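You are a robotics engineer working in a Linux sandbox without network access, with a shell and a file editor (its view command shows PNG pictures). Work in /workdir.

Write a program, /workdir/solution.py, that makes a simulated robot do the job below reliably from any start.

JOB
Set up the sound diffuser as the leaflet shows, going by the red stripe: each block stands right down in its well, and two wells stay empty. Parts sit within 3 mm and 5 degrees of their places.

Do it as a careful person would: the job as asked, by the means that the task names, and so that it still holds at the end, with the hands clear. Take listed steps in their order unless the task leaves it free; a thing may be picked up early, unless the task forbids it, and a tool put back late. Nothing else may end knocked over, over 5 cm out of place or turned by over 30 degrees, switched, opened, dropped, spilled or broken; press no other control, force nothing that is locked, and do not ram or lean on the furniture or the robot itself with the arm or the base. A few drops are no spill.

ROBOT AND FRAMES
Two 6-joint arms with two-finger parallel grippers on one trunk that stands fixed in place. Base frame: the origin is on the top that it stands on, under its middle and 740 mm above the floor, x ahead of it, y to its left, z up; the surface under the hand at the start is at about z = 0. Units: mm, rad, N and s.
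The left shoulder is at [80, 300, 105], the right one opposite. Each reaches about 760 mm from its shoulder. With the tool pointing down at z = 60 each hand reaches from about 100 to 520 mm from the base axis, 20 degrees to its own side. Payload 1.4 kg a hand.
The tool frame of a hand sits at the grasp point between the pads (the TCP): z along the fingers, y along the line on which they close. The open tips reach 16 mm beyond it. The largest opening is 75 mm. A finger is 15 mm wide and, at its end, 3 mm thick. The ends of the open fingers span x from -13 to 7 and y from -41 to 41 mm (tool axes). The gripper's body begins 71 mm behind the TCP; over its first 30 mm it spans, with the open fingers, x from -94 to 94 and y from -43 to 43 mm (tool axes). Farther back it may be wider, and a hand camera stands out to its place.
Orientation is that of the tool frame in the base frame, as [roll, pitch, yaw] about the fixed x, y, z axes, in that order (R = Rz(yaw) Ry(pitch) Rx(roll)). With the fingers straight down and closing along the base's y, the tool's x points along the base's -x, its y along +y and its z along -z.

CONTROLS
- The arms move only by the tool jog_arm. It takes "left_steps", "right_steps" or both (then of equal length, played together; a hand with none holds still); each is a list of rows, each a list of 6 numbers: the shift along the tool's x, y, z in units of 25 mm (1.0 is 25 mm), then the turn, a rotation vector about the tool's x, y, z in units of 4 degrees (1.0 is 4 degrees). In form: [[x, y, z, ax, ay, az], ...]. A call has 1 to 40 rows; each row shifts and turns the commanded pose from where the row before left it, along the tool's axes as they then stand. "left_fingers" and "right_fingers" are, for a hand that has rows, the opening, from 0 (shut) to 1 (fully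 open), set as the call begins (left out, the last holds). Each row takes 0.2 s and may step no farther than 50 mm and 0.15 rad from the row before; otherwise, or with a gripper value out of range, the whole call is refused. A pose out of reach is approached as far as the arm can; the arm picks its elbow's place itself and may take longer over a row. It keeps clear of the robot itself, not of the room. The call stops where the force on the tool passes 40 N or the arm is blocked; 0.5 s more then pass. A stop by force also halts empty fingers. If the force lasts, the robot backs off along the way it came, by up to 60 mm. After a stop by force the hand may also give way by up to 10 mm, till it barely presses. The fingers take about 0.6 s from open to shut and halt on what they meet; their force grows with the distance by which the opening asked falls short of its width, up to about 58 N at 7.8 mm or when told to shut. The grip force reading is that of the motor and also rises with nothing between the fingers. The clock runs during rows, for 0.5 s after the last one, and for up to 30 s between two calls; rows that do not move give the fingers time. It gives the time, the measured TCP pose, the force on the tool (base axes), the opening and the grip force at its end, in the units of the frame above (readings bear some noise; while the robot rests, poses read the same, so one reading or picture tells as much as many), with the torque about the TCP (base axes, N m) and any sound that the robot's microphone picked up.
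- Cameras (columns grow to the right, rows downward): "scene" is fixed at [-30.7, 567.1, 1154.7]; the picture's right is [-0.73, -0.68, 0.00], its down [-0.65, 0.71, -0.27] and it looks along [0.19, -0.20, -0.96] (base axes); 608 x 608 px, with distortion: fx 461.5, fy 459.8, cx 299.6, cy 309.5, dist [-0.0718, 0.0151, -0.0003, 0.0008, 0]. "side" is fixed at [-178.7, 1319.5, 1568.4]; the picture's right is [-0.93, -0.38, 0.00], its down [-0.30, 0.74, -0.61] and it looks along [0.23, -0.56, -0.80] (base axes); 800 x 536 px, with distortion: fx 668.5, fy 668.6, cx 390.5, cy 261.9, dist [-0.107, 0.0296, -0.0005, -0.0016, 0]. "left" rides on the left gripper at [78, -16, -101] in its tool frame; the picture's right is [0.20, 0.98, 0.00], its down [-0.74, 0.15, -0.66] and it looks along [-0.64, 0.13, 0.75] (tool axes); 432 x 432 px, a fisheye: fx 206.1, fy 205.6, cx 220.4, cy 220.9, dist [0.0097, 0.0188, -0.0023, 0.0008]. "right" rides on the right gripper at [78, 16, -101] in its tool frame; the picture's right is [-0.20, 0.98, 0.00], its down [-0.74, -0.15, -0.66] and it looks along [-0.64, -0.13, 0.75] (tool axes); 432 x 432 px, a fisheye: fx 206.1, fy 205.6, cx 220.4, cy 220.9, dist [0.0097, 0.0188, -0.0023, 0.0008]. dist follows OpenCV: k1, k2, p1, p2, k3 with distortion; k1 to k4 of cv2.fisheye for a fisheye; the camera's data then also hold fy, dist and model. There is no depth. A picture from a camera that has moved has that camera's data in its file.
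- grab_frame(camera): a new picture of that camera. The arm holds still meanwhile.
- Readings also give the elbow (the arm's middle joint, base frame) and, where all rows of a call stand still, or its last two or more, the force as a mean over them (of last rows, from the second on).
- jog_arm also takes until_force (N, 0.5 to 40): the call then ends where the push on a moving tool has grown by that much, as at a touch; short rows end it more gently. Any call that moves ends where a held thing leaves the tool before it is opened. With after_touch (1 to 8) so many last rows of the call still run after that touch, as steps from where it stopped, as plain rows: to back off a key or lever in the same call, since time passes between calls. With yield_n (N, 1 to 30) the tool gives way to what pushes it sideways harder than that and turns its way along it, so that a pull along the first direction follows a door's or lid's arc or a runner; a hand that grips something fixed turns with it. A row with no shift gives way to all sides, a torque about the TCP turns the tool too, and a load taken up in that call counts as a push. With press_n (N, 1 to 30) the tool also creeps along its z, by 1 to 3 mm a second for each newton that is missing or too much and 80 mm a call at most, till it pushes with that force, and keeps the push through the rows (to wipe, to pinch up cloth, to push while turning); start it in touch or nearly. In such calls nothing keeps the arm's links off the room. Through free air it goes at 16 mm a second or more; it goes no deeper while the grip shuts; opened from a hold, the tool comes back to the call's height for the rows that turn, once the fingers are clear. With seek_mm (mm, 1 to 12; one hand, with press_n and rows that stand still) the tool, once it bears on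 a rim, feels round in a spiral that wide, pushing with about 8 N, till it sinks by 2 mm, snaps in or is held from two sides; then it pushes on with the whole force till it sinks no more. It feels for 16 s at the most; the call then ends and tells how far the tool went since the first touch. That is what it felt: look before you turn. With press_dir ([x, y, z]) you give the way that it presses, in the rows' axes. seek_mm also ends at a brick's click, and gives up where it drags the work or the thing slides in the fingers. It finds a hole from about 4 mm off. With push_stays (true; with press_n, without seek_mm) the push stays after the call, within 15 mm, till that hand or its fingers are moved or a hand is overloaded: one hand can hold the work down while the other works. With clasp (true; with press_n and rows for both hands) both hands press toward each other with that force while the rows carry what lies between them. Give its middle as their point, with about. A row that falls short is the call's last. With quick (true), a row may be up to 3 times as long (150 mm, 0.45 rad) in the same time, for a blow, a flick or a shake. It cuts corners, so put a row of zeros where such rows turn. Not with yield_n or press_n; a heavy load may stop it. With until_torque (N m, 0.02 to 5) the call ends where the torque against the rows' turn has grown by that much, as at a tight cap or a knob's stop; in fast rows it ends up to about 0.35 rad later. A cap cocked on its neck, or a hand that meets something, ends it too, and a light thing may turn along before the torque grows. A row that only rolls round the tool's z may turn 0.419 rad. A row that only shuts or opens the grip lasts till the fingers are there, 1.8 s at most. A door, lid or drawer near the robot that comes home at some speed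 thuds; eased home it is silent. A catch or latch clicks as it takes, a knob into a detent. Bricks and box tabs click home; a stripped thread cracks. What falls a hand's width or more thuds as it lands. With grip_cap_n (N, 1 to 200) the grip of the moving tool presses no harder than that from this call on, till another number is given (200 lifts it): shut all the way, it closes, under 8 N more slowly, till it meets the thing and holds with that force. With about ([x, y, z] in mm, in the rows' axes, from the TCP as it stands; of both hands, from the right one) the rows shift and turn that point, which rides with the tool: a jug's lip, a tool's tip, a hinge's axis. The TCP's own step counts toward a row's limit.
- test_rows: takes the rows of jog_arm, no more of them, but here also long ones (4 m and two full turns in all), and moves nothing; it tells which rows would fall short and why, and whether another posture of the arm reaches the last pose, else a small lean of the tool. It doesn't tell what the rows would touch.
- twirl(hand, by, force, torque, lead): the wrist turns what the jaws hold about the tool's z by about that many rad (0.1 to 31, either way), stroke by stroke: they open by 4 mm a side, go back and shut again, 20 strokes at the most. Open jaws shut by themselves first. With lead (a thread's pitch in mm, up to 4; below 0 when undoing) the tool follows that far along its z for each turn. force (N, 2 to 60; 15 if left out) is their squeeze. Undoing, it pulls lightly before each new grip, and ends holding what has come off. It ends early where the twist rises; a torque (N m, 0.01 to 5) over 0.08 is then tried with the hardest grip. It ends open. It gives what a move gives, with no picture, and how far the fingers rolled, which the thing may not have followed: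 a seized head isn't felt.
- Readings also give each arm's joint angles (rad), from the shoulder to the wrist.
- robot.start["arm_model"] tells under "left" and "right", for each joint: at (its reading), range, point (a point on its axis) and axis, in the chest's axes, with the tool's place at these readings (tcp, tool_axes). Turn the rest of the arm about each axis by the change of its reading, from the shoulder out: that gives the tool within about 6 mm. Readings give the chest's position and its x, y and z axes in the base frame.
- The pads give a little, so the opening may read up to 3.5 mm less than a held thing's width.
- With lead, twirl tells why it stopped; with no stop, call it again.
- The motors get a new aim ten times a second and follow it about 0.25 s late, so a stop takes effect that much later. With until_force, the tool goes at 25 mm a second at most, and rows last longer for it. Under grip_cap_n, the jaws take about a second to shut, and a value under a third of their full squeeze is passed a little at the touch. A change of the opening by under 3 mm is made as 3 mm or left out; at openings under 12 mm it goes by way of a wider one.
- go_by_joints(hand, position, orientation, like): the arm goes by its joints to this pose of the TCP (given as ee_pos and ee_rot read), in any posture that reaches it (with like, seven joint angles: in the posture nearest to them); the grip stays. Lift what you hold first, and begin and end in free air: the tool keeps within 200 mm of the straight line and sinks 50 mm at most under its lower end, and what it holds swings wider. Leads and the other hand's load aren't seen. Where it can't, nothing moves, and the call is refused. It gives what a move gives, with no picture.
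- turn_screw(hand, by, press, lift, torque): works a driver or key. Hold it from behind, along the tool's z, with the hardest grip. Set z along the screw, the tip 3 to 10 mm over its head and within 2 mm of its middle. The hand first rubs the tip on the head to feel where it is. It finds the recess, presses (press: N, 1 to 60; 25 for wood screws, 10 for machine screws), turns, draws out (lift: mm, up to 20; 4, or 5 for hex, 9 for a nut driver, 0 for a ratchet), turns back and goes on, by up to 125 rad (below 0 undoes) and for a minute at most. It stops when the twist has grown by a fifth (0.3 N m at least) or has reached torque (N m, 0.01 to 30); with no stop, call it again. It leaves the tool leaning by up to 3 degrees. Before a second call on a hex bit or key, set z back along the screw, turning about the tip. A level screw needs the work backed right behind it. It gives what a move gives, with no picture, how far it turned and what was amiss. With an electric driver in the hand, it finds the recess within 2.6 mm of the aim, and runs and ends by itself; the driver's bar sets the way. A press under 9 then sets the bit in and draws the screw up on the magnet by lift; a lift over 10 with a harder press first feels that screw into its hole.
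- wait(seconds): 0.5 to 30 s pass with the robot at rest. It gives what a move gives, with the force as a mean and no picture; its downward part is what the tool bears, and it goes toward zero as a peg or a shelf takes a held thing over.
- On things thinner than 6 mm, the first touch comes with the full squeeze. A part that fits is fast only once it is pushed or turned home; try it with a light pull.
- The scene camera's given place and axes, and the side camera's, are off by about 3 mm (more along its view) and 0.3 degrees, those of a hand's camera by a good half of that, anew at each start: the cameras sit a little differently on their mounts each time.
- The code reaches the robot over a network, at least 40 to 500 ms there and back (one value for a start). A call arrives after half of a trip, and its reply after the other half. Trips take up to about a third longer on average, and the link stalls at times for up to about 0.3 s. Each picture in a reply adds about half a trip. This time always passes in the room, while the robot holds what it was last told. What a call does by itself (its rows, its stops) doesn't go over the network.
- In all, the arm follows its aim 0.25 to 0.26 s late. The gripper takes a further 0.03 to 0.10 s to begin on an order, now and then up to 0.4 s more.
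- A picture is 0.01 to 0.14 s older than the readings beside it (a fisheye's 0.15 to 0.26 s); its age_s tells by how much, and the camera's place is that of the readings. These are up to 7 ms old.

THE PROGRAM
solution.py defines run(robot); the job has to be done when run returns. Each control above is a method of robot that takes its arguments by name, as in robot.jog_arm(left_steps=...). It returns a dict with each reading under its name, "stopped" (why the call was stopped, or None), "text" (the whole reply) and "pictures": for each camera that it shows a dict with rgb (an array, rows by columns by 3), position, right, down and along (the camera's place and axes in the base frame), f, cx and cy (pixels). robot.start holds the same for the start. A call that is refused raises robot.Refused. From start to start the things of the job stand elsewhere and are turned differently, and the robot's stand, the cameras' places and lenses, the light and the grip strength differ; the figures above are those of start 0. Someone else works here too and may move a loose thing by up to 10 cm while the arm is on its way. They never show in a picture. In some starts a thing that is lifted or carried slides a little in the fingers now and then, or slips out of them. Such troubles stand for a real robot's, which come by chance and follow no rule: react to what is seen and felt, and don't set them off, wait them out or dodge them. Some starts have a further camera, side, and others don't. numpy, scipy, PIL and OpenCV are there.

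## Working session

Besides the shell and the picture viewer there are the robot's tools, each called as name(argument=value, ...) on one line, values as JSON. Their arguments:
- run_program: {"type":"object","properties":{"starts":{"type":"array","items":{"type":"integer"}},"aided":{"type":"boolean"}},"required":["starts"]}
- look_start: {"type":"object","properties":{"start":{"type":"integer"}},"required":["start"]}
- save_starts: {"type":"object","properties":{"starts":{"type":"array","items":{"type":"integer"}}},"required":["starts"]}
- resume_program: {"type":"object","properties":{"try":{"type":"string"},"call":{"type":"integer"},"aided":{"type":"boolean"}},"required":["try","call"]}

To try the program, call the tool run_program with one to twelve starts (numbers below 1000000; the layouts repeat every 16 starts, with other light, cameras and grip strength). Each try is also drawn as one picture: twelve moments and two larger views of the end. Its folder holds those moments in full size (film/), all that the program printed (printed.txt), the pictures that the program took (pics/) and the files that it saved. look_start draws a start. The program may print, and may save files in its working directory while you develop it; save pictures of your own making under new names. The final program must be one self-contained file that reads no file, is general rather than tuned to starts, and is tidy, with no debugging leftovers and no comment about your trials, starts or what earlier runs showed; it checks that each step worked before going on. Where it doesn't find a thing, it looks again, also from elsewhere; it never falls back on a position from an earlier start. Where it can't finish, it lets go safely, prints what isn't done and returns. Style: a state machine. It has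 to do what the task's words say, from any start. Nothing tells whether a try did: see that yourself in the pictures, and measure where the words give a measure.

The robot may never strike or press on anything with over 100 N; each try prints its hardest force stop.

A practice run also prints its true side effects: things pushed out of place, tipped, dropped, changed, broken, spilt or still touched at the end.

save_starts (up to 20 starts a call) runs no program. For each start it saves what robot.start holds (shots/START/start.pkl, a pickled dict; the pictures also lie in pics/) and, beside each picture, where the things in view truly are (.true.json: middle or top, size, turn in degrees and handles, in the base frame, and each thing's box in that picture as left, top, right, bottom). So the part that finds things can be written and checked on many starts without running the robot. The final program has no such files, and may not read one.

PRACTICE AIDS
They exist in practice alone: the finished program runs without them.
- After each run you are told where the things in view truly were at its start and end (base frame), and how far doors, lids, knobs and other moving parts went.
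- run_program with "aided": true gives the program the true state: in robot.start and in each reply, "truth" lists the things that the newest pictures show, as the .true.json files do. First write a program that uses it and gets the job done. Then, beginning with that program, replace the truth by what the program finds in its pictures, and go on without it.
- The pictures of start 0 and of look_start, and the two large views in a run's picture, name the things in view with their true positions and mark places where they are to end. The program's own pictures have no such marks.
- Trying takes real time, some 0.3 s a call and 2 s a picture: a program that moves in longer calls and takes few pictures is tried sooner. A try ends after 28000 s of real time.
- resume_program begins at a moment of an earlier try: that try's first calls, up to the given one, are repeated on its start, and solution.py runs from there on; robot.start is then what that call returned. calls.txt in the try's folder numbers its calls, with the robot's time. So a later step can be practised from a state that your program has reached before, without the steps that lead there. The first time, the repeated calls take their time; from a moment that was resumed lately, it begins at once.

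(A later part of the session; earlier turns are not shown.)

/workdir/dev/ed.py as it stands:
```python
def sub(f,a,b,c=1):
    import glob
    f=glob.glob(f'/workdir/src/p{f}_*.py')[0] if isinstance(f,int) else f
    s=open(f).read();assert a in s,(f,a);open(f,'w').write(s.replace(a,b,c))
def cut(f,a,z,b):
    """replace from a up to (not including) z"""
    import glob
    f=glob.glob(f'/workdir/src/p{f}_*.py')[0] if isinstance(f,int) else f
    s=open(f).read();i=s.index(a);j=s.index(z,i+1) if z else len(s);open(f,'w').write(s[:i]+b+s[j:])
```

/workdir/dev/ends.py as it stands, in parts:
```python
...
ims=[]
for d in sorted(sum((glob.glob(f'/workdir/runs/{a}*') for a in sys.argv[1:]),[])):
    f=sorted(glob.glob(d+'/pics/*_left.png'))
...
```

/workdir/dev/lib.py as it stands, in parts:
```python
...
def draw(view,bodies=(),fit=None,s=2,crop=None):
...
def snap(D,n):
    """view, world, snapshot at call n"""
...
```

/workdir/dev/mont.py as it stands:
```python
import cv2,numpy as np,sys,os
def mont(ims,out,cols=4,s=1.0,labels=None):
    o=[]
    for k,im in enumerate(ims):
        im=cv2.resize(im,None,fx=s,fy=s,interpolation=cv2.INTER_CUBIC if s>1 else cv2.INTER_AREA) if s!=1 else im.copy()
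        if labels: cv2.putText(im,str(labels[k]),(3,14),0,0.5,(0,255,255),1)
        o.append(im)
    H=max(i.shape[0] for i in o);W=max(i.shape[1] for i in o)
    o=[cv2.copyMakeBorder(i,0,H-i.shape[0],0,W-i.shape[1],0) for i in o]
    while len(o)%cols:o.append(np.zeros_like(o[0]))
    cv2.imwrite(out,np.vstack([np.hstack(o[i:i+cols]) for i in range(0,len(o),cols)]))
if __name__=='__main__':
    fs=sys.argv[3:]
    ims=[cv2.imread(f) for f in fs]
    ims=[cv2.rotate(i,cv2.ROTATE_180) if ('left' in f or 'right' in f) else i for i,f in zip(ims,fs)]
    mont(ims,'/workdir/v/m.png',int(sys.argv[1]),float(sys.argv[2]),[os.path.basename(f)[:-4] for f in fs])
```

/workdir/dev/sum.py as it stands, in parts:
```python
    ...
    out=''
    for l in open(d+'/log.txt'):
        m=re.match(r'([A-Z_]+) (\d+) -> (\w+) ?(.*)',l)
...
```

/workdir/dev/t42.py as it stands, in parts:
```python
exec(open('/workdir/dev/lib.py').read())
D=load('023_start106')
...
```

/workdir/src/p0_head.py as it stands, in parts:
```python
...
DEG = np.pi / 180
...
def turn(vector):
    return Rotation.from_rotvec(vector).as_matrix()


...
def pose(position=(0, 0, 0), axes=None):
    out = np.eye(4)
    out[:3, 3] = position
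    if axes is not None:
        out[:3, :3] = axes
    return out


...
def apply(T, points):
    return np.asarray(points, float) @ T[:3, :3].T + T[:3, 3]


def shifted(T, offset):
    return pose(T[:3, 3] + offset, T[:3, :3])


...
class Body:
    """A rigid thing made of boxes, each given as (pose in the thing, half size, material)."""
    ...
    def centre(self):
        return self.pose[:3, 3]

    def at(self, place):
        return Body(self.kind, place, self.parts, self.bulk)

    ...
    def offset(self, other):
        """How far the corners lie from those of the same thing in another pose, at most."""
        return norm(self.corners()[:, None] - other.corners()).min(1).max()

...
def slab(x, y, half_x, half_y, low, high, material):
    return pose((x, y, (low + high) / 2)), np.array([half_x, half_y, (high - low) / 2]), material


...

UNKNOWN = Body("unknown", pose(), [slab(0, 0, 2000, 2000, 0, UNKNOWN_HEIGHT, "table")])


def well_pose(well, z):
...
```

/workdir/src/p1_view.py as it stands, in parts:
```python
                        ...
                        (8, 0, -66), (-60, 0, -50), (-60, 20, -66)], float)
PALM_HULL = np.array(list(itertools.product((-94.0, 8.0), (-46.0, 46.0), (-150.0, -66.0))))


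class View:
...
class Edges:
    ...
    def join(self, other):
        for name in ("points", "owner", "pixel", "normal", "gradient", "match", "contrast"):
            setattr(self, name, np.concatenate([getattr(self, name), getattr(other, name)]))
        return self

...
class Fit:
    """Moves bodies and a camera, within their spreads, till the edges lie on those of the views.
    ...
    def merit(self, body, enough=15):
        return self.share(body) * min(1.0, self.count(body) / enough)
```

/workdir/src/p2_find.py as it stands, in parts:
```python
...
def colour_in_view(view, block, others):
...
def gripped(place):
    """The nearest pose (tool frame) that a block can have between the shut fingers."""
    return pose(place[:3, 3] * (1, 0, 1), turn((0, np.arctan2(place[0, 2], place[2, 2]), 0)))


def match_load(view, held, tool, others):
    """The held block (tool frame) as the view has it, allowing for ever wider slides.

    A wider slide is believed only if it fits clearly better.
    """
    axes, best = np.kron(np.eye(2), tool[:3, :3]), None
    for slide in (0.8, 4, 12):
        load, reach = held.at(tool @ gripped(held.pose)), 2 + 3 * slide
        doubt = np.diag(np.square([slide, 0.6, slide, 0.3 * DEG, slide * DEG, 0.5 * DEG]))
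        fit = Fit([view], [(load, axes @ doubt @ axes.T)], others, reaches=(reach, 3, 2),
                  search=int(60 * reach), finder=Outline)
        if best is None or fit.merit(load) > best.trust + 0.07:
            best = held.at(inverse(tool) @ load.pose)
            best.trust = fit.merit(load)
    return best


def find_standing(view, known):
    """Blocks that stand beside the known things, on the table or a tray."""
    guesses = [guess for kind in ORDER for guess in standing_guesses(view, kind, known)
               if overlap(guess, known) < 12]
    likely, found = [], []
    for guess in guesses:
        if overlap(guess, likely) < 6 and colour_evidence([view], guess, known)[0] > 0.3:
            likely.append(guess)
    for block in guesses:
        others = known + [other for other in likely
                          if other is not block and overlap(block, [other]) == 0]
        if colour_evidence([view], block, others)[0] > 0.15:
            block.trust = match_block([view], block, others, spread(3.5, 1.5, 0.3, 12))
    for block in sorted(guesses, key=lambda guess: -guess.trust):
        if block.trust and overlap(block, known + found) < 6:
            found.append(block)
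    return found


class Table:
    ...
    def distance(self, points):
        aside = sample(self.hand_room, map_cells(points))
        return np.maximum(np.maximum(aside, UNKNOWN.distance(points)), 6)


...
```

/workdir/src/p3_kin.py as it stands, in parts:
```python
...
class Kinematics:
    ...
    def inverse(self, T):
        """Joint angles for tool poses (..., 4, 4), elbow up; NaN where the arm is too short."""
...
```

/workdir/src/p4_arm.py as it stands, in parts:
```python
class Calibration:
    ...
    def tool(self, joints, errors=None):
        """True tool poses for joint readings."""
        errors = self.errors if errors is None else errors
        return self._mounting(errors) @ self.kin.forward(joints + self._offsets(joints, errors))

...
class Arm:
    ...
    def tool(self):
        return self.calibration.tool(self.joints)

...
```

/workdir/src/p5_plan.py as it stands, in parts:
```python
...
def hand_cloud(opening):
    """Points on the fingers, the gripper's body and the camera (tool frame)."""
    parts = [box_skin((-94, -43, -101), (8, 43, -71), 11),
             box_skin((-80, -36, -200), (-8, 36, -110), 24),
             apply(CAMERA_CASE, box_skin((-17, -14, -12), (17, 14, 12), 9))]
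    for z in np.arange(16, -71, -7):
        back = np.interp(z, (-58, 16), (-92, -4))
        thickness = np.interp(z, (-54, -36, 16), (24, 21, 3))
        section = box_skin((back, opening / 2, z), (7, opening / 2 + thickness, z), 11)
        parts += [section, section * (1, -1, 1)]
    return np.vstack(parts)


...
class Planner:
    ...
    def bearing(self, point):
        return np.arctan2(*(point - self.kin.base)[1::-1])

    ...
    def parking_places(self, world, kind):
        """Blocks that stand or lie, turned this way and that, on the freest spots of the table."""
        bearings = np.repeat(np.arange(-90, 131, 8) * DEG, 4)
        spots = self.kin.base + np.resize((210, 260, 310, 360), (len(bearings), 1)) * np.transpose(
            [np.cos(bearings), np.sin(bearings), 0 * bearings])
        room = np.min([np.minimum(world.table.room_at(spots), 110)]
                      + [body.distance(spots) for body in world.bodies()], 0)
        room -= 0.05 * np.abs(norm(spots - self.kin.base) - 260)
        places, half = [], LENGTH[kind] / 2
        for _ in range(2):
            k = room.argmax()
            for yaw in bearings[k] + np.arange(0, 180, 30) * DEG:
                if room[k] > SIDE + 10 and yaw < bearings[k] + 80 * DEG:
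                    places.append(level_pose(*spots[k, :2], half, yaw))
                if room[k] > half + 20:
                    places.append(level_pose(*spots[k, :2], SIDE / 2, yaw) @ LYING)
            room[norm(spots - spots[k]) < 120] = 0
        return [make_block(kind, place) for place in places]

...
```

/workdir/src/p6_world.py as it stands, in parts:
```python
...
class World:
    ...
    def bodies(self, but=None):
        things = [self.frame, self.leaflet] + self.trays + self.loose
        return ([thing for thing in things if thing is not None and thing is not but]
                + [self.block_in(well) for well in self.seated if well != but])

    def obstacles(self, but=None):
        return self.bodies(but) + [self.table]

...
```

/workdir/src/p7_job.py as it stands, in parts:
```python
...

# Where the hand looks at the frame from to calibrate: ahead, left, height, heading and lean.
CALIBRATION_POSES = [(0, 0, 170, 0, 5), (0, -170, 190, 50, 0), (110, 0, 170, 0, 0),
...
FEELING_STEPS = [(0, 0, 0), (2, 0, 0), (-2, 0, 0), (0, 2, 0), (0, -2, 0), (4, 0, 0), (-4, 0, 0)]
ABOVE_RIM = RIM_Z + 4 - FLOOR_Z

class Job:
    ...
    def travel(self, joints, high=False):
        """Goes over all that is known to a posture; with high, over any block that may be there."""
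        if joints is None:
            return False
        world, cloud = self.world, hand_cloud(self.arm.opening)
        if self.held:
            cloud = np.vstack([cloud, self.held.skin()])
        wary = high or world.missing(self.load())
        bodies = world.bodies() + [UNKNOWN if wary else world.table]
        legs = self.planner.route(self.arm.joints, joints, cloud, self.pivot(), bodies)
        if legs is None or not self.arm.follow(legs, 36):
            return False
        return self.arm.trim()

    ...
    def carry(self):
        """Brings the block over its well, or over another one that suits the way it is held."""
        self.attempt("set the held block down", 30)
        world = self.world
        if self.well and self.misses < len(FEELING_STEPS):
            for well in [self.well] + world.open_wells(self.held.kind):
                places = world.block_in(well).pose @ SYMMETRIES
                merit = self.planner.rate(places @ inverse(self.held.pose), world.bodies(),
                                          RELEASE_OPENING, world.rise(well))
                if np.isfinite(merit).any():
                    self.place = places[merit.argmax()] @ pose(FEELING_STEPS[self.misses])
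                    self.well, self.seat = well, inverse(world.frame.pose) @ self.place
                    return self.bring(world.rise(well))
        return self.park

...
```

View /workdir/v/a.png

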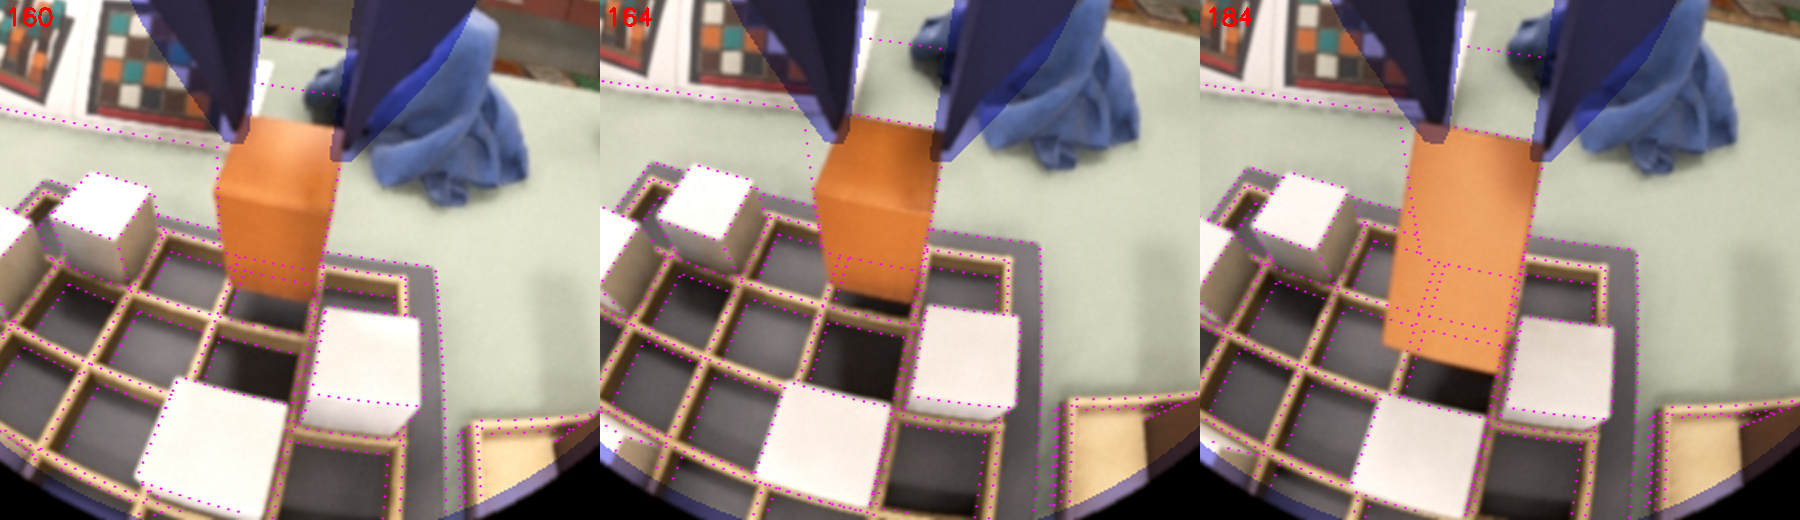

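```bash
cd /workdir && cat runs/02[0-3]*/log.txt | grep "^   load" | sed -E 's/.*trust ([0-9.]+).*/\1/' | awk '{printf "%.1f\n",int($1*10)/10}' | sort | uniq -c; python3 - <<'E'
exec(open('/workdir/dev/ed.py').read())
cut(2,"def match_load","def find_standing",'''def match_load(view, held, tool, others):
    """The held block (tool frame) as the view has it, allowing for ever wider slides.

    A wider slide is believed only if it fits clearly better.
    """
    def guesses():
        for slide in (0.8, 4, 12):
            yield held.pose, slide
        if best.trust < 0.85:
            slid = [pose(axes=turn((0, angle * DEG, 0))) @ shifted(held.pose, (x, 0, z))
                    for angle in range(-75, 76, 15) for x in range(-32, 33, 8)
                    for z in range(-16, 33, 8)]
            slid.sort(key=lambda place: -np.prod(colour_in_view(view, held.at(tool @ place), [])))
            for place in slid[:6]:
                yield place, 6

    axes, best = np.kron(np.eye(2), tool[:3, :3]), None
    for guess, slide in guesses():
        load, reach = held.at(tool @ gripped(guess)), 2 + 3 * slide
        doubt = np.diag(np.square([slide, 0.6, slide, 0.3 * DEG, slide * DEG, 0.5 * DEG]))
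        fit = Fit([view], [(load, axes @ doubt @ axes.T)], others, reaches=(reach, 3, 2),
                  search=int(60 * reach), finder=Outline)
        if best is None or fit.merit(load) > best.trust + 0.07:
            best = held.at(inverse(tool) @ load.pose)
            best.trust = fit.merit(load)
    return best


''')
sub(0,'''UNKNOWN_HEIGHT, "table")])
''','''UNKNOWN_HEIGHT, "table")])
TRUNK = Body("trunk", pose(), [slab(-35, 0, 55, 55, 0, 800, "slate")])  # with room to spare
''')
sub(6,"return self.bodies(but) + [self.table]","return self.bodies(but) + [TRUNK, self.table]")
sub(7,"bodies = world.bodies() + [UNKNOWN if wary else world.table]","bodies = world.bodies() + [TRUNK, UNKNOWN if wary else world.table]")
sub(5,"np.arange(-90, 131, 8)","np.arange(-58, 131, 8)")
E
cat > dev/t43.py <<'E'
exec(open('/workdir/dev/lib.py').read())
import re
def hs(h): return f"{h.centre.round(1)} {np.arctan2(h.pose[0,2],-h.pose[2,2])/DEG:.1f} t{h.trust:.2f}"
ims=[]
for d in sorted(sum((glob.glob(f'/workdir/runs/{a}*') for a in sys.argv[1:]),[])):
    L=[(int(l.split()[1]),l) for l in open(d+'/log.txt') if l.startswith('   load') and float(re.search(r'trust ([\d.]+)',l)[1])<.85]
    if not L: continue
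    D=load(d.split('/')[-1])
    for n,l in L:
        v,w,s=snap(D,n);t=time.time();r=match_load(v,s['held'],s['tool'],w.bodies())
        print(d[-8:],n,r.kind,re.sub(' +',' ',l[l.index('->'):l.index('trust')+10]),'| now',hs(r),f'd {r.offset(s["held"]):.1f} {time.time()-t:.1f}s')
        im=draw(v,[r.at(s['tool']@r.pose)],crop=(150,60,290,270));cv2.putText(im,d[-3:]+':'+str(n),(5,20),0,.6,(0,0,255),2);ims.append(im)
ims=ims[:21]
while len(ims)%7: ims.append(0*ims[0])
cv2.imwrite('/workdir/v/a.png',np.vstack([np.hstack(ims[i:i+7]) for i in range(0,len(ims),7)]))
E
python3 dev/t43.py 023 022 021
```

```text
      2 0.3
      2 0.4
      3 0.5
      2 0.6
      9 0.7
     72 0.8
    359 0.9
    157 1.0
      4 1.1
      6 1.2
      3 1.3
     26 1.4
     20 1.5
     17 1.6
     10 1.7
      1 1.8
_start23 316 brown -> [15. 0.4 41.9] -20.1 d 1.8 trust 0.80 | now [15.   0.4 41.9] -20.1 t0.80 d 1.8 1.2s
_start23 414 brown -> [23.7 -0. 39.7] -27.9 d 0.3 trust 0.84 | now [23.7 -0.  39.7] -27.9 t0.84 d 0.3 1.2s
_start23 453 brown -> [23.8 0.2 38.4] -28.0 d 0.7 trust 0.82 | now [23.8  0.2 38.4] -28.0 t0.82 d 0.7 1.3s
_start23 471 brown -> [24.1 -0.1 37.9] -27.8 d 0.5 trust 0.83 | now [24.1 -0.1 37.9] -27.8 t0.83 d 0.5 1.3s
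_start23 529 brown -> [23.3 -0.3 39.2] -27.6 d 0.2 trust 0.81 | now [23.3 -0.3 39.2] -27.6 t0.81 d 0.2 1.3s
_start24 138 white -> [-2. -0.2 21.3] -16.2 d 1.0 trust 0.76 | now [-2.  -0.2 21.3] -16.2 t0.76 d 1.0 1.2s
_start24 211 orange -> [-2.6 -0.2 32.9] 3.8 d 0.6 trust 0.79 | now [-2.6 -0.2 32.9] 3.8 t0.79 d 0.6 1.2s
_start25 171 orange -> [ 0.7 -0.7 31.3] -3.5 d 1.8 trust 0.81 | now [ 0.7 -0.7 31.3] -3.5 t0.81 d 1.8 1.2s
_start25 323 teal -> [11.5 -0.3 40.5] -18.8 d 0.4 trust 0.84 | now [11.5 -0.3 40.5] -18.8 t0.84 d 0.4 1.3s
_start27 389 brown -> [18.5 0.2 40.3] -24.0 d 1.2 trust 0.76 | now [18.5  0.2 40.3] -24.0 t0.76 d 1.2 1.3s
_start27 404 brown -> [21. -0.4 38.9] -27.8 d 1.4 trust 0.83 | now [21.  -0.4 38.9] -27.8 t0.83 d 1.4 1.3s
_start28 119 white -> [-4. 0.8 19.8] -14.5 d 2.4 trust 0.83 | now [-4.   0.8 19.8] -14.5 t0.83 d 2.4 1.2s
_start28 322 brown -> [20.4 -0.1 46.4] -24.2 d 1.0 trust 0.83 | now [20.4 -0.1 46.4] -24.2 t0.83 d 1.0 1.2s
_start24 296 brown -> [17.3 -0.3 42.5] -24.1 d 1.5 trust 0.75 | now [17.3 -0.3 42.5] -24.1 t0.75 d 1.5 1.2s
_start25 131 white -> [-0.9 -0.3 19.5] -16.3 d 0.8 trust 0.74 | now [-0.9 -0.3 19.5] -16.3 t0.74 d 0.8 1.2s
start101 246 teal -> [13.3 0. 30.1] -24.7 d 1.0 trust 0.81 | now [13.3  0.  30.1] -24.7 t0.81 d 1.0 1.2s
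start102 92 white -> [ 5.9 -0.2 21.8] -7.7 d 0.4 trust 0.62 | now [ 5.9 -0.2 21.8] -7.7 t0.62 d 0.4 1.2s
start103 286 teal -> [11.9 -0.6 31.9] -19.1 d 1.8 trust 0.80 | now [11.9 -0.6 31.9] -19.1 t0.80 d 1.8 1.3s
start105 144 white -> [ 4.7 0.5 19.7] -35.2 d 1.7 trust 0.80 | now [ 4.7  0.5 19.7] -35.2 t0.80 d 1.7 1.3s
start105 347 brown -> [18. 0.3 41.7] -23.8 d 1.0 trust 0.83 | now [18.   0.3 41.7] -23.8 t0.83 d 1.0 1.2s
start106 414 teal -> [18.2 -0.5 40. ] -23.2 d 1.9 trust 0.83 | now [18.2 -0.5 40. ] -23.2 t0.83 d 1.9 1.3s
start106 431 brown -> [17.4 0.4 40.3] -23.8 d 1.6 trust 0.84 | now [17.4  0.4 40.3] -23.8 t0.84 d 1.6 1.2s
start107 131 white -> [-3.1 -0.8 18.4] -15.0 d 1.9 trust 0.79 | now [-3.1 -0.8 18.4] -15.0 t0.79 d 1.9 1.3s
start107 162 orange -> [ 8.3 -0.4 18.3] -23.4 d 1.3 trust 0.84 | now [ 8.3 -0.4 18.3] -23.4 t0.84 d 1.3 1.2s
start108 323 brown -> [20.6 -0.4 47.2] -23.8 d 1.3 trust 0.84 | now [20.6 -0.4 47.2] -23.8 t0.84 d 1.3 1.3s
start109 132 white -> [-1.9 -0.6 21.9] -16.8 d 0.8 trust 0.77 | now [-1.8 -0.4 50. ] 21.0 t0.89 d 35.2 1.2s
start110 103 white -> [-0.1 -0.5 19. ] 0.1 d 1.1 trust 0.78 | now [-0.1 -0.5 19. ] 0.1 t0.78 d 1.1 1.3s
start111 160 orange -> [13.6 -0.3 15.3] -13.3 d 12.9 trust 0.74 | now [21.3 -0.5 46.5] -11.8 t0.93 d 35.4 1.2s
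start111 162 orange -> [13.5 -0.3 15.9] -13.6 d 12.3 trust 0.68 | now [21.  -0.4 46.9] -11.8 t0.95 d 35.5 1.3s
start111 164 orange -> [13.9 -0.4 15.9] -13.7 d 0.5 trust 0.56 | now [21.5 -0.5 46.7] -11.6 t0.96 d 32.5 1.2s
start111 168 orange -> [14.4 -0.3 15.8] -14.0 d 0.7 trust 0.52 | now [23.3 -0.5 45.6] -14.9 t0.95 d 31.6 1.3s
start111 172 orange -> [14.6 -0.3 15.8] -14.4 d 0.6 trust 0.58 | now [23.3 -0.4 45.5] -15.1 t0.98 d 31.5 1.3s
start111 176 orange -> [15.5 -0.4 16.4] -13.6 d 1.6 trust 0.45 | now [34.  -0.3 34. ] -42.1 t0.99 d 34.8 1.3s
start111 180 orange -> [14.5 -0.3 -8.6] 9.1 d 34.9 trust 0.48 | now [37.7  0.3 26.7] -60.6 t0.90 d 40.1 1.2s
start111 182 orange -> [16.2 -0.4 16.8] -13.1 d 1.1 trust 0.37 | now [37.8 -0.2 25.3] -58.2 t0.92 d 40.0 1.3s
start111 184 orange -> [16.1 -0.2 16.5] -13.0 d 0.5 trust 0.39 | now [37.6  0.4 27. ] -60.8 t0.92 d 39.9 1.3s
start111 463 brown -> [21.7 -0.7 42.9] -23.2 d 4.0 trust 0.82 | now [21.7 -0.7 42.9] -23.2 t0.82 d 4.0 1.3s
start111 467 brown -> [21.2 -0.3 43.9] -23.5 d 0.6 trust 0.83 | now [21.2 -0.3 43.9] -23.5 t0.83 d 0.6 1.3s
```

View /workdir/v/a.png

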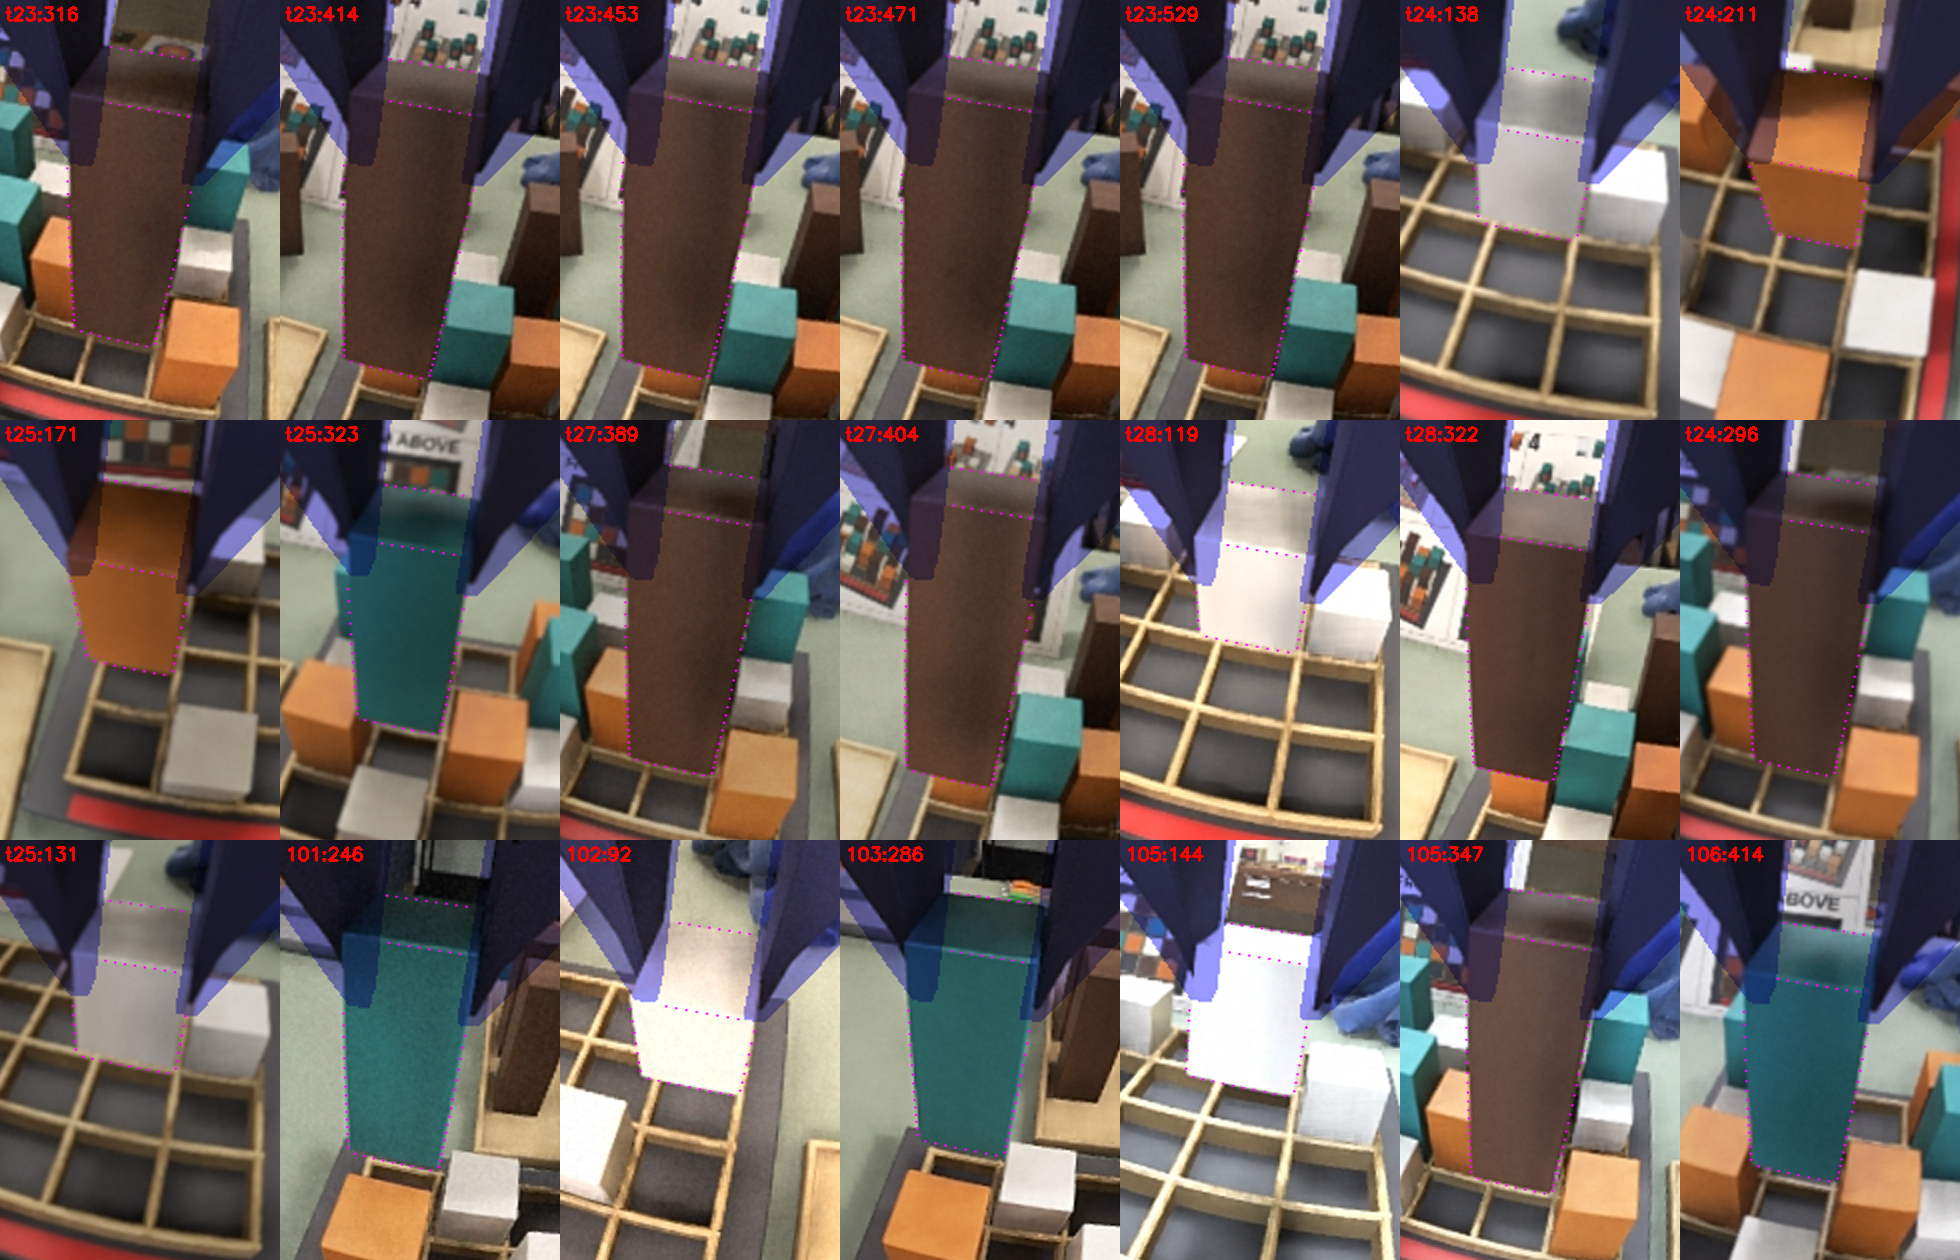

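```bash
cd /workdir && python3 - <<'E'
exec(open('/workdir/dev/ed.py').read())
sub(2,'''        if best is None or fit.merit(load) > best.trust + 0.07:
''','''        pinched = load.distance(apply(tool, [(0, 0, 0), (0, 0, FINGER_TIP)])).min() < 3
        if best is None or pinched and fit.merit(load) > best.trust + 0.07:
''')
sub(1,"PALM_HULL =","FINGER_TIP = 16.0\nPALM_HULL =")
sub(1,'''FINGER_TIP = 16.0
PALM_HULL = np.array(list(itertools.product((-94.0, 8.0), (-46.0, 46.0), (-150.0, -66.0))))
''','''PALM_HULL = np.array(list(itertools.product((-94.0, 8.0), (-46.0, 46.0), (-150.0, -66.0))))
FINGER_TIP = 16.0  # beyond the grasp point
''')
sub(5,"np.arange(16, -71, -7)","np.arange(FINGER_TIP, -71, -7)")
sub(5,"(-58, 16)","(-58, FINGER_TIP)")
sub(5,"(-54, -36, 16)","(-54, -36, FINGER_TIP)")
E
cat > dev/t44.py <<'E'
import sys,re,glob,numpy as np,collections
np.set_printoptions(suppress=True,precision=1)
F=[(0,0),(2,0),(-2,0),(0,2),(0,-2),(4,0),(-4,0)]
def vec(l,i): return np.array(re.findall(r'\[([^\]]*)\]',l)[i].replace(',',' ').split(),float)
rows=[]
for d in sorted(sum((glob.glob(f'/workdir/runs/{a}*') for a in sys.argv[1:]),[])):
    for l in open(d+'/log.txt'):
        if l.startswith('APPROACH') and '-> take' in l:
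            m=re.search(r'take (\w).*\((\d), (\d)\)',l);name=m and ''.join(m.groups());k=0;tr=[]
        elif l.startswith('   aim'): off=vec(l,0);at=pos
        elif l.startswith('   move'): pos=vec(l,0);err=vec(l,1);force=vec(l,2)
        elif l.startswith('   load'): load=l
        elif l.startswith('INSERT') and name:
            ok='release' in l;tr.append((at[:2],off[:2],force[:2],err[:2],ok))
            if ok:
                if len(tr)>1: print(d[-8:],name,re.sub(' +',' ',load[load.index('->')+3:load.index(' d ')]),' '.join(f'{a-pos[:2]}o{o}' for a,o,f,e,_ in tr))
                else: rows.append((d[-8:],name,*(off[:2]+pos[:2]-at[:2]),*off[:2],*force[:2]))
g=collections.defaultdict(list)
for r in rows: g[r[1]].append(r[2:])
for k in sorted(g): a=np.array(g[k]);print(k,len(a),'end',a[:,:2].mean(0),'start',a[:,2:4].mean(0),a[:,2:4].std(0),'F',a[:,4:].mean(0))
E
python3 dev/t44.py 021 022 023
```

```text
_start23 t11 [ 3.2 -0.2 33.6] -7.5 [0.3 1. ]o[ 1.3 -0.6] [-0.8 -0.8]o[-0.4  0. ]
_start25 t34 [12.7 0.2 35.6] -19.6 [0.9 0.6]o[ 1.3 -0.9] [ 0.2 -2.1]o[-0.  -0.8]
_start27 t11 [ 3.3 -0.4 34.5] -6.5 [2.3 0.6]o[ 1.7 -0.3] [1.9 1.9]o[ 0.6 -0.8] [ 1.4 -1.9]o[-0.  -0.5] [-0.7 -0.7]o[-0.1 -0.7]
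_start28 t34 [ 7.1 0.4 34.5] -10.1 [1.2 1.3]o[0.5 0.3] [ 0.4 -0.4]o[-0.6  0.7]
_start23 t11 [ 6.9 -0.7 32.9] -7.7 [-0.9  1.9]o[-0.9  1.3] [ 0.3 -1.4]o[0.6 0. ]
_start23 b00 [11.5 0. 41.2] -24.7 [ 3.  -0.2]o[0.5 0.6] [0. 0.]o[1.3 0.4]
_start28 b00 [23.8 0.2 47.8] -25.4 [ 4.4 -0.1]o[ 1. -0.] [ 0.7 -0.8]o[ 1.2 -0.2]
_start29 t11 [ 3.1 -0.5 33.2] -7.4 [0.8 1.7]o[ 1.5 -0.4] [ 0.4 -0.8]o[ 1.  -0.7]
start100 o33 [ 2.4 -0. 20.1] -7.1 [ 2.  -0.3]o[ 1.4 -0.3] [3.1 0.6]o[0.4 1.1] [-1.   0.9]o[-0.2  0.6]
start100 b00 [21.6 0.2 46. ] -24.4 [1.9 0.5]o[1.8 0. ] [4.2 0.3]o[0.1 0.7] [-0.7 -0.3]o[ 0.8 -0.6]
start106 t34 [12.2 -0.3 30.2] -19.9 [2.1 1.7]o[ 1.7 -0.2] [ 1.8 -0.7]o[ 1.1 -0.1]
start107 w24 [-0.1 -0.4 17.9] 0.9 [ 1.  -0.9]o[ 0.7 -0.6] [2.3 0.1]o[0.  0.3] [-1.  -0.2]o[ 0.1 -0.1]
start107 w13 [-4.6 0. 19.5] -13.8 [1.8 1.3]o[ 0.4 -0. ] [3.2 0.9]o[0.5 0.1] [-1.7  0.4]o[-0.4 -0.1]
start109 b00 [13. -0.1 43.8] -25.5 [ 4.9 -0.9]o[ 0.9 -0.5] [ 0.7 -0.1]o[ 1.2 -0.6]
start111 o33 [22.6 -0.5 11.2] -53.2 [-4.  -0.6]o[ 0.6 -0.5] [-2.4 -0.1]o[-1.2 -0.3] [-0.7  0.2]o[-0.1 -0. ] [-2.5  0.6]o[ 0.8 -0.4]
start111 o10 [ 0.1 -0.8 26.7] -1.7 [1.6 0.3]o[1.1 0.4] [3.3 0.1]o[0.9 0. ] [-2.1 -0.5]o[-0.5 -0.8]
b00 14 end [-0.6 -0.3] start [-0.1 -0.2] [0.6 0.7] F [-0.4  0.5]
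b03 23 end [-0.5 -0. ] start [-0.4  0.1] [0.5 0.7] F [-0.5  0.4]
b14 20 end [0.4 0.2] start [0.4 0.1] [0.7 0.6] F [-0.2  0.2]
b21 22 end [-0.4 -0.1] start [-0.3  0.2] [0.6 0.5] F [-0.6 -0.2]
b32 24 end [0.  0.2] start [-0.4  0. ] [0.8 0.6] F [-0.1  0.1]
o04 23 end [ 0.2 -0.1] start [ 0.1 -0.1] [0.7 0.7] F [-0.  -0.2]
o10 22 end [ 0.3 -0.1] start [0.2 0.1] [0.7 0.5] F [0.2 0. ]
o12 23 end [-0.1 -0.1] start [0.1 0.1] [0.6 0.6] F [ 0.1 -0.2]
o33 22 end [0.1 0. ] start [-0.2  0.1] [0.8 0.6] F [-0.1 -0.1]
t11 19 end [-0.  -0.1] start [ 0.1 -0.1] [0.6 0.7] F [-0.4  0.4]
t23 23 end [ 0.2 -0.1] start [-0.3  0.1] [0.7 0.4] F [-0.1 -0.1]
t30 23 end [-0.2 -0.2] start [-0.2  0. ] [0.8 0.5] F [-0.3  0. ]
t34 20 end [-0.3 -0.1] start [ 0.  -0.3] [0.5 0.6] F [-0.2 -0. ]
w01 23 end [0.1 0.1] start [ 0.2 -0. ] [0.6 0.6] F [-0.2  0.1]
w13 22 end [0.2 0.1] start [ 0. -0.] [0.7 0.6] F [-0.2  0.1]
w20 23 end [ 0.1 -0.2] start [ 0.1 -0.1] [0.7 0.4] F [-0.2  0.1]
w24 22 end [0.2 0.1] start [-0.   0.1] [0.5 0.5] F [-0.1  0.3]
w31 23 end [ 0.2 -0.2] start [-0.1 -0.1] [0.6 0.5] F [0.1 0.1]
```

```bash
cd /workdir && python3 - <<'E'
exec(open('/workdir/dev/ed.py').read())
cut(7,"# Where the hand looks at the frame from","ABOVE_RIM =",'''# Where the hand looks at a point from: ahead of it, left of it, height, heading and lean.
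CALIBRATION_POSES = [(0, 0, 170, 0, 5), (0, -170, 190, 50, 0), (110, 0, 170, 0, 0),
                     (0, 0, 165, -80, -25), (20, 0, 255, 10, 28), (-40, 50, 205, 18, 25),
                     (0, 30, 165, 95, -25), (-50, 200, 190, -45, 0)]
CLOSE_UP_POSES = [(20, 110, 195, -35, 0), (0, 0, 195, 0, 0), (20, -110, 195, 35, 0)]
SEARCH_SPOTS = [(radius, bearing * DEG) for radius in (230, 400) for bearing in range(-75, 101, 25)]
GAUGE_STEPS = [(0, 25, 10), (0, -25, 10), (25, 0, 5), (-25, 0, 5)]

# Offsets from a well's middle, ahead and left, for one try after another. They favour the near
# side, because the wrist gives way outwards when a block meets a rim.
FEELING_STEPS = [(-0.5, 0), (-2.5, 0), (-0.5, -2), (1.5, 0), (-0.5, 2), (-4.5, 0), (3.5, 0)]
''')
sub(7,'''                    self.place = places[merit.argmax()] @ pose(FEELING_STEPS[self.misses])
''','''                    place = places[merit.argmax()]
                    facing = turn((0, 0, self.planner.bearing(place[:3, 3])))
                    self.place = shifted(place, facing[:, :2] @ FEELING_STEPS[self.misses])
''')
E
for r in 101 105 111; do echo == $r; grep -B9 -A12 "^TAKE.*missed" runs/023_start$r/log.txt | cut -c1-170 | sed -E 's/ +/ /g' | grep -v "^ move.* \(19\|20\)[0-9]\.[0-9]\? \?\] err"; done; grep -h "take_stock\|examine" runs/023_start109/log.txt runs/023_start111/log.txt | cut -c1-140
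```

```text
== 101
 seats 217 1 10
RELEASE 217 -> choose 
CHOOSE 217 -> approach t(252,-148,52|-0,0|1.7) (3, 4) grasp [ 0. 0. 32.5] lean 20 head -90 gap [12.9]
 fingers 48.0 46.2 0.1 [-1.76, -0.21, -1.37]
 move 219 t 711.5 [ 252.2 -147.3 121.7] err [ 0.2 0.2 -5.2 0.7 0.4 -0. ] F [-1.6, 0.1, -1.6] w 46.2 
 confirm 220 8 
APPROACH 220 -> take t(252,-148,52|-3,0|1.7) (3, 4) grasp [ 0. 0. 32.5] lean 20 head -93 gap [11.9]
 move 221 t 715.5 [ 254.1 -147.1 126.7] err [ 1.9 0.4 5.1 -0.4 -0.2 0.1] F [1.2, -1.9, 1.4] w 46.2 
 move 222 t 718.8 [ 253.2 -147.3 126.6] err [ 1. 0.1 -0. -0.1 -0.1 0.1] F [-1.6, 3.9, -2.3] w 46.2 
TAKE 222 -> missed 
MISSED 222 -> search 
 confirm 236 8 
 examine 236 8 
SEARCH 236 -> choose 
CHOOSE 236 -> approach t(256,467,53|-2,0|1.7) (3, 4) grasp [ 0. 0. 32.5] lean 24 head 88 gap [13.]
 fingers 48.0 46.2 0.1 [-1.1, 4.42, -2.33]
 move 239 t 777.5 [255.5 466.6 126.9] err [-0.1 -0.1 -0.2 0. 0.1 -0.2] F [1.6, -0.3, -0.1] w 46.2 
== 105
 seats 61 1 1
RELEASE 61 -> choose 
CHOOSE 61 -> approach w(187,572,27|-2,0|1.8) (1, 3) grasp [ 0. 0. 19.5] lean 0 head 178 gap [6.6]
 fingers 48.0 49.0 0.1 [-0.26, 0.16, -0.67]
 move 64 t 237.4 [185.7 571.5 95.1] err [-1.7 -0.3 6.2 0.8 0.8 0.2] F [-1.1, -0.1, -0.9] w 49.0 
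 confirm 65 17 
APPROACH 65 -> take w(187,571,27|-2,0|1.8) (1, 3) grasp [ 0. 0. 19.5] lean 0 head 178 gap [7.1]
 move 66 t 241.5 [185.6 572. 89.6] err [-1. 0.5 5.9 1. 0.5 0. ] F [0.8, 0.3, 0.3] w 49.0 
 move 67 t 244.5 [186. 571.2 89.9] err [-0.6 -0.2 1.3 0.4 0.4 0.5] F [-0.8, -1.0, -0.1] w 49.0 
TAKE 67 -> missed 
MISSED 67 -> search 
 confirm 81 17 
 examine 81 17 
SEARCH 81 -> choose 
CHOOSE 81 -> approach w(186,-110,28|2,0|1.4) (2, 4) grasp [ 0. 0. 19.5] lean 12 head -88 gap [5.9]
 fingers 48.0 49.0 0.1 [-0.5, -0.46, -0.7]
 move 84 t 303.5 [ 186.7 -108.7 84.3] err [ 0.4 1.5 -4.6 0.5 0.1 -0.1] F [0.9, -2.1, -0.1] w 49.0 
== 111
 examine 349 9 +t(251,-157,51|-3,0|1.5) 
SEARCH 349 -> choose 
CHOOSE 349 -> approach t(251,-157,51|-3,0|1.5) (3, 0) grasp [ 0. 0. -32.5] lean 20 head -93 gap [20.4]
 fingers 48.0 48.4 0.0 [0.23, -0.59, -0.25]
 move 351 t 1092.2 [ 251.2 -157. 124.4] err [-0.4 0.5 -1.3 0.2 0.1 -0.1] F [2.9, -3.9, 1.6] w 48.4 
 confirm 352 9 
APPROACH 352 -> take t(251,-159,51|-4,0|1.7) (3, 0) grasp [ 0. 0. -32.5] lean 20 head -94 gap [20.]
 move 353 t 1096.6 [ 251.3 -159.5 125.8] err [ 0.6 -0.2 5. -0.4 -0.3 0. ] F [-2.5, 4.4, -3.1] w 48.4 
 move 354 t 1099.8 [ 251. -158.5 123.2] err [ 0.2 0.6 -2.8 0.4 0.1 0.1] F [1.4, -4.6, 2.4] w 48.4 
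TAKE 354 -> missed 
MISSED 354 -> search 
 confirm 368 9 
 examine 368 9 
SEARCH 368 -> choose 
CHOOSE 368 -> approach t(249,-78,51|3,0|1.7) (3, 4) grasp [ 0. -0. 32.5] lean 12 head -87 gap [14.7]
 fingers 48.0 48.4 0.1 [0.06, 0.21, -0.2]
 move 370 t 1155.9 [249.8 -77.9 124.6] err [ 0.3 -0.2 -0.9 0.1 -0.1 0. ] F [-0.3, -0.8, 0.3] w 48.4 
   take_stock 32 18 +w(180,90,28|2,0|1.9) +w(181,568,28|-3,0|1.8) +w(180,-178,28|5,0|1.7) +w(180,-111,27|2,0|1.7) +w(181,501,28|-8,0|1.7) +o
   take_stock 35 17 -o(182,702,40|1,0|1.7) 
   take_stock 37 17 -o(182,634,40|6,0|1.5) +o(182,703,40|-1,0|1.6) 
   take_stock 39 18 +o(182,636,40|4,0|1.5) 
   take_stock 41 17 -o(182,433,40|-4,0|1.5) 
   take_stock 43 17  
   take_stock 45 17  
   examine 58 18 +o(182,435,40|-3,1|1.4) 
   take_stock 32 16 +w(169,567,28|-2,0|1.5) +w(180,89,28|2,0|1.5) +w(180,-112,28|1,0|1.5) +w(169,500,28|-5,0|1.5) +w(178,-178,28|-3,0|1.4) +
   take_stock 35 16  
   take_stock 37 17 +o(168,636,39|4,0|1.8) 
   take_stock 39 17  
   take_stock 41 17  
   take_stock 43 17  
   examine 57 17  
   examine 64 18 +o(169,436,40|-3,1|1.3) 
   examine 213 13 +o(295,221,56|3,61|1.5) 
   examine 349 9 +t(251,-157,51|-3,0|1.5) 
   examine 368 9  
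```

```bash
cd /workdir && ls && ls src dev runs | head -150 && wc -l src/*.py
```

```text
__pycache__
dev
pics
runs
shots
solution.py
src
start0
v
dev:
base0.py
build.sh
cam0.py
drag.py
drops.py
e1.py
e2.py
e3.py
e4.py
ed.py
ends.py
hooks.py
jobhooks.py
lib.py
loads.pkl
mont.py
see.py
sum.py
t1.py
t10.py
t11.py
t12.py
t13.py
t14.py
t15.py
t16.py
t17.py
t18.py
t19.py
t2.py
t20.py
t21.py
t22.py
t23.py
t24.py
t25.py
t26.py
t27.py
t28.py
t29.py
t3.py
t30.py
t31.py
t32.py
t33.py
t34.py
t35.py
t36.py
t37.py
t38.py
t39.py
t4.py
t40.py
t41.py
t42.py
t43.py
t44.py
t5.py
t6.py
t7.py
t8.py
t9.py

runs:
002_start1
003_start0
004_start10
005_start4
008_start0
009_start4
010_start4
011_start4
012_start0
012_start1
012_start10
012_start2
013_start0
014_start0
015_start0
016_start0
016_start1
017_start10
017_start2
017_start3
017_start5
018_start11
018_start12
018_start6
018_start7
018_start8
018_start9
019_start13
019_start14
019_start15
019_start16
019_start17
019_start18
020_start19
020_start20
020_start21
020_start22
021_start23
021_start24
021_start25
021_start26
021_start27
021_start28
022_start23
022_start24
022_start25
022_start26
022_start28
022_start29
023_start100
023_start101
023_start102
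023_start103
023_start104
023_start105
023_start106
023_start107
023_start108
023_start109
023_start110
023_start111

src:
p0_head.py
p1_view.py
p2_find.py
p3_kin.py
p4_arm.py
p5_plan.py
p6_world.py
p7_job.py
   218 src/p0_head.py
   411 src/p1_view.py
   415 src/p2_find.py
    97 src/p3_kin.py
   162 src/p4_arm.py
   199 src/p5_plan.py
   160 src/p6_world.py
   504 src/p7_job.py
  2166 total
```

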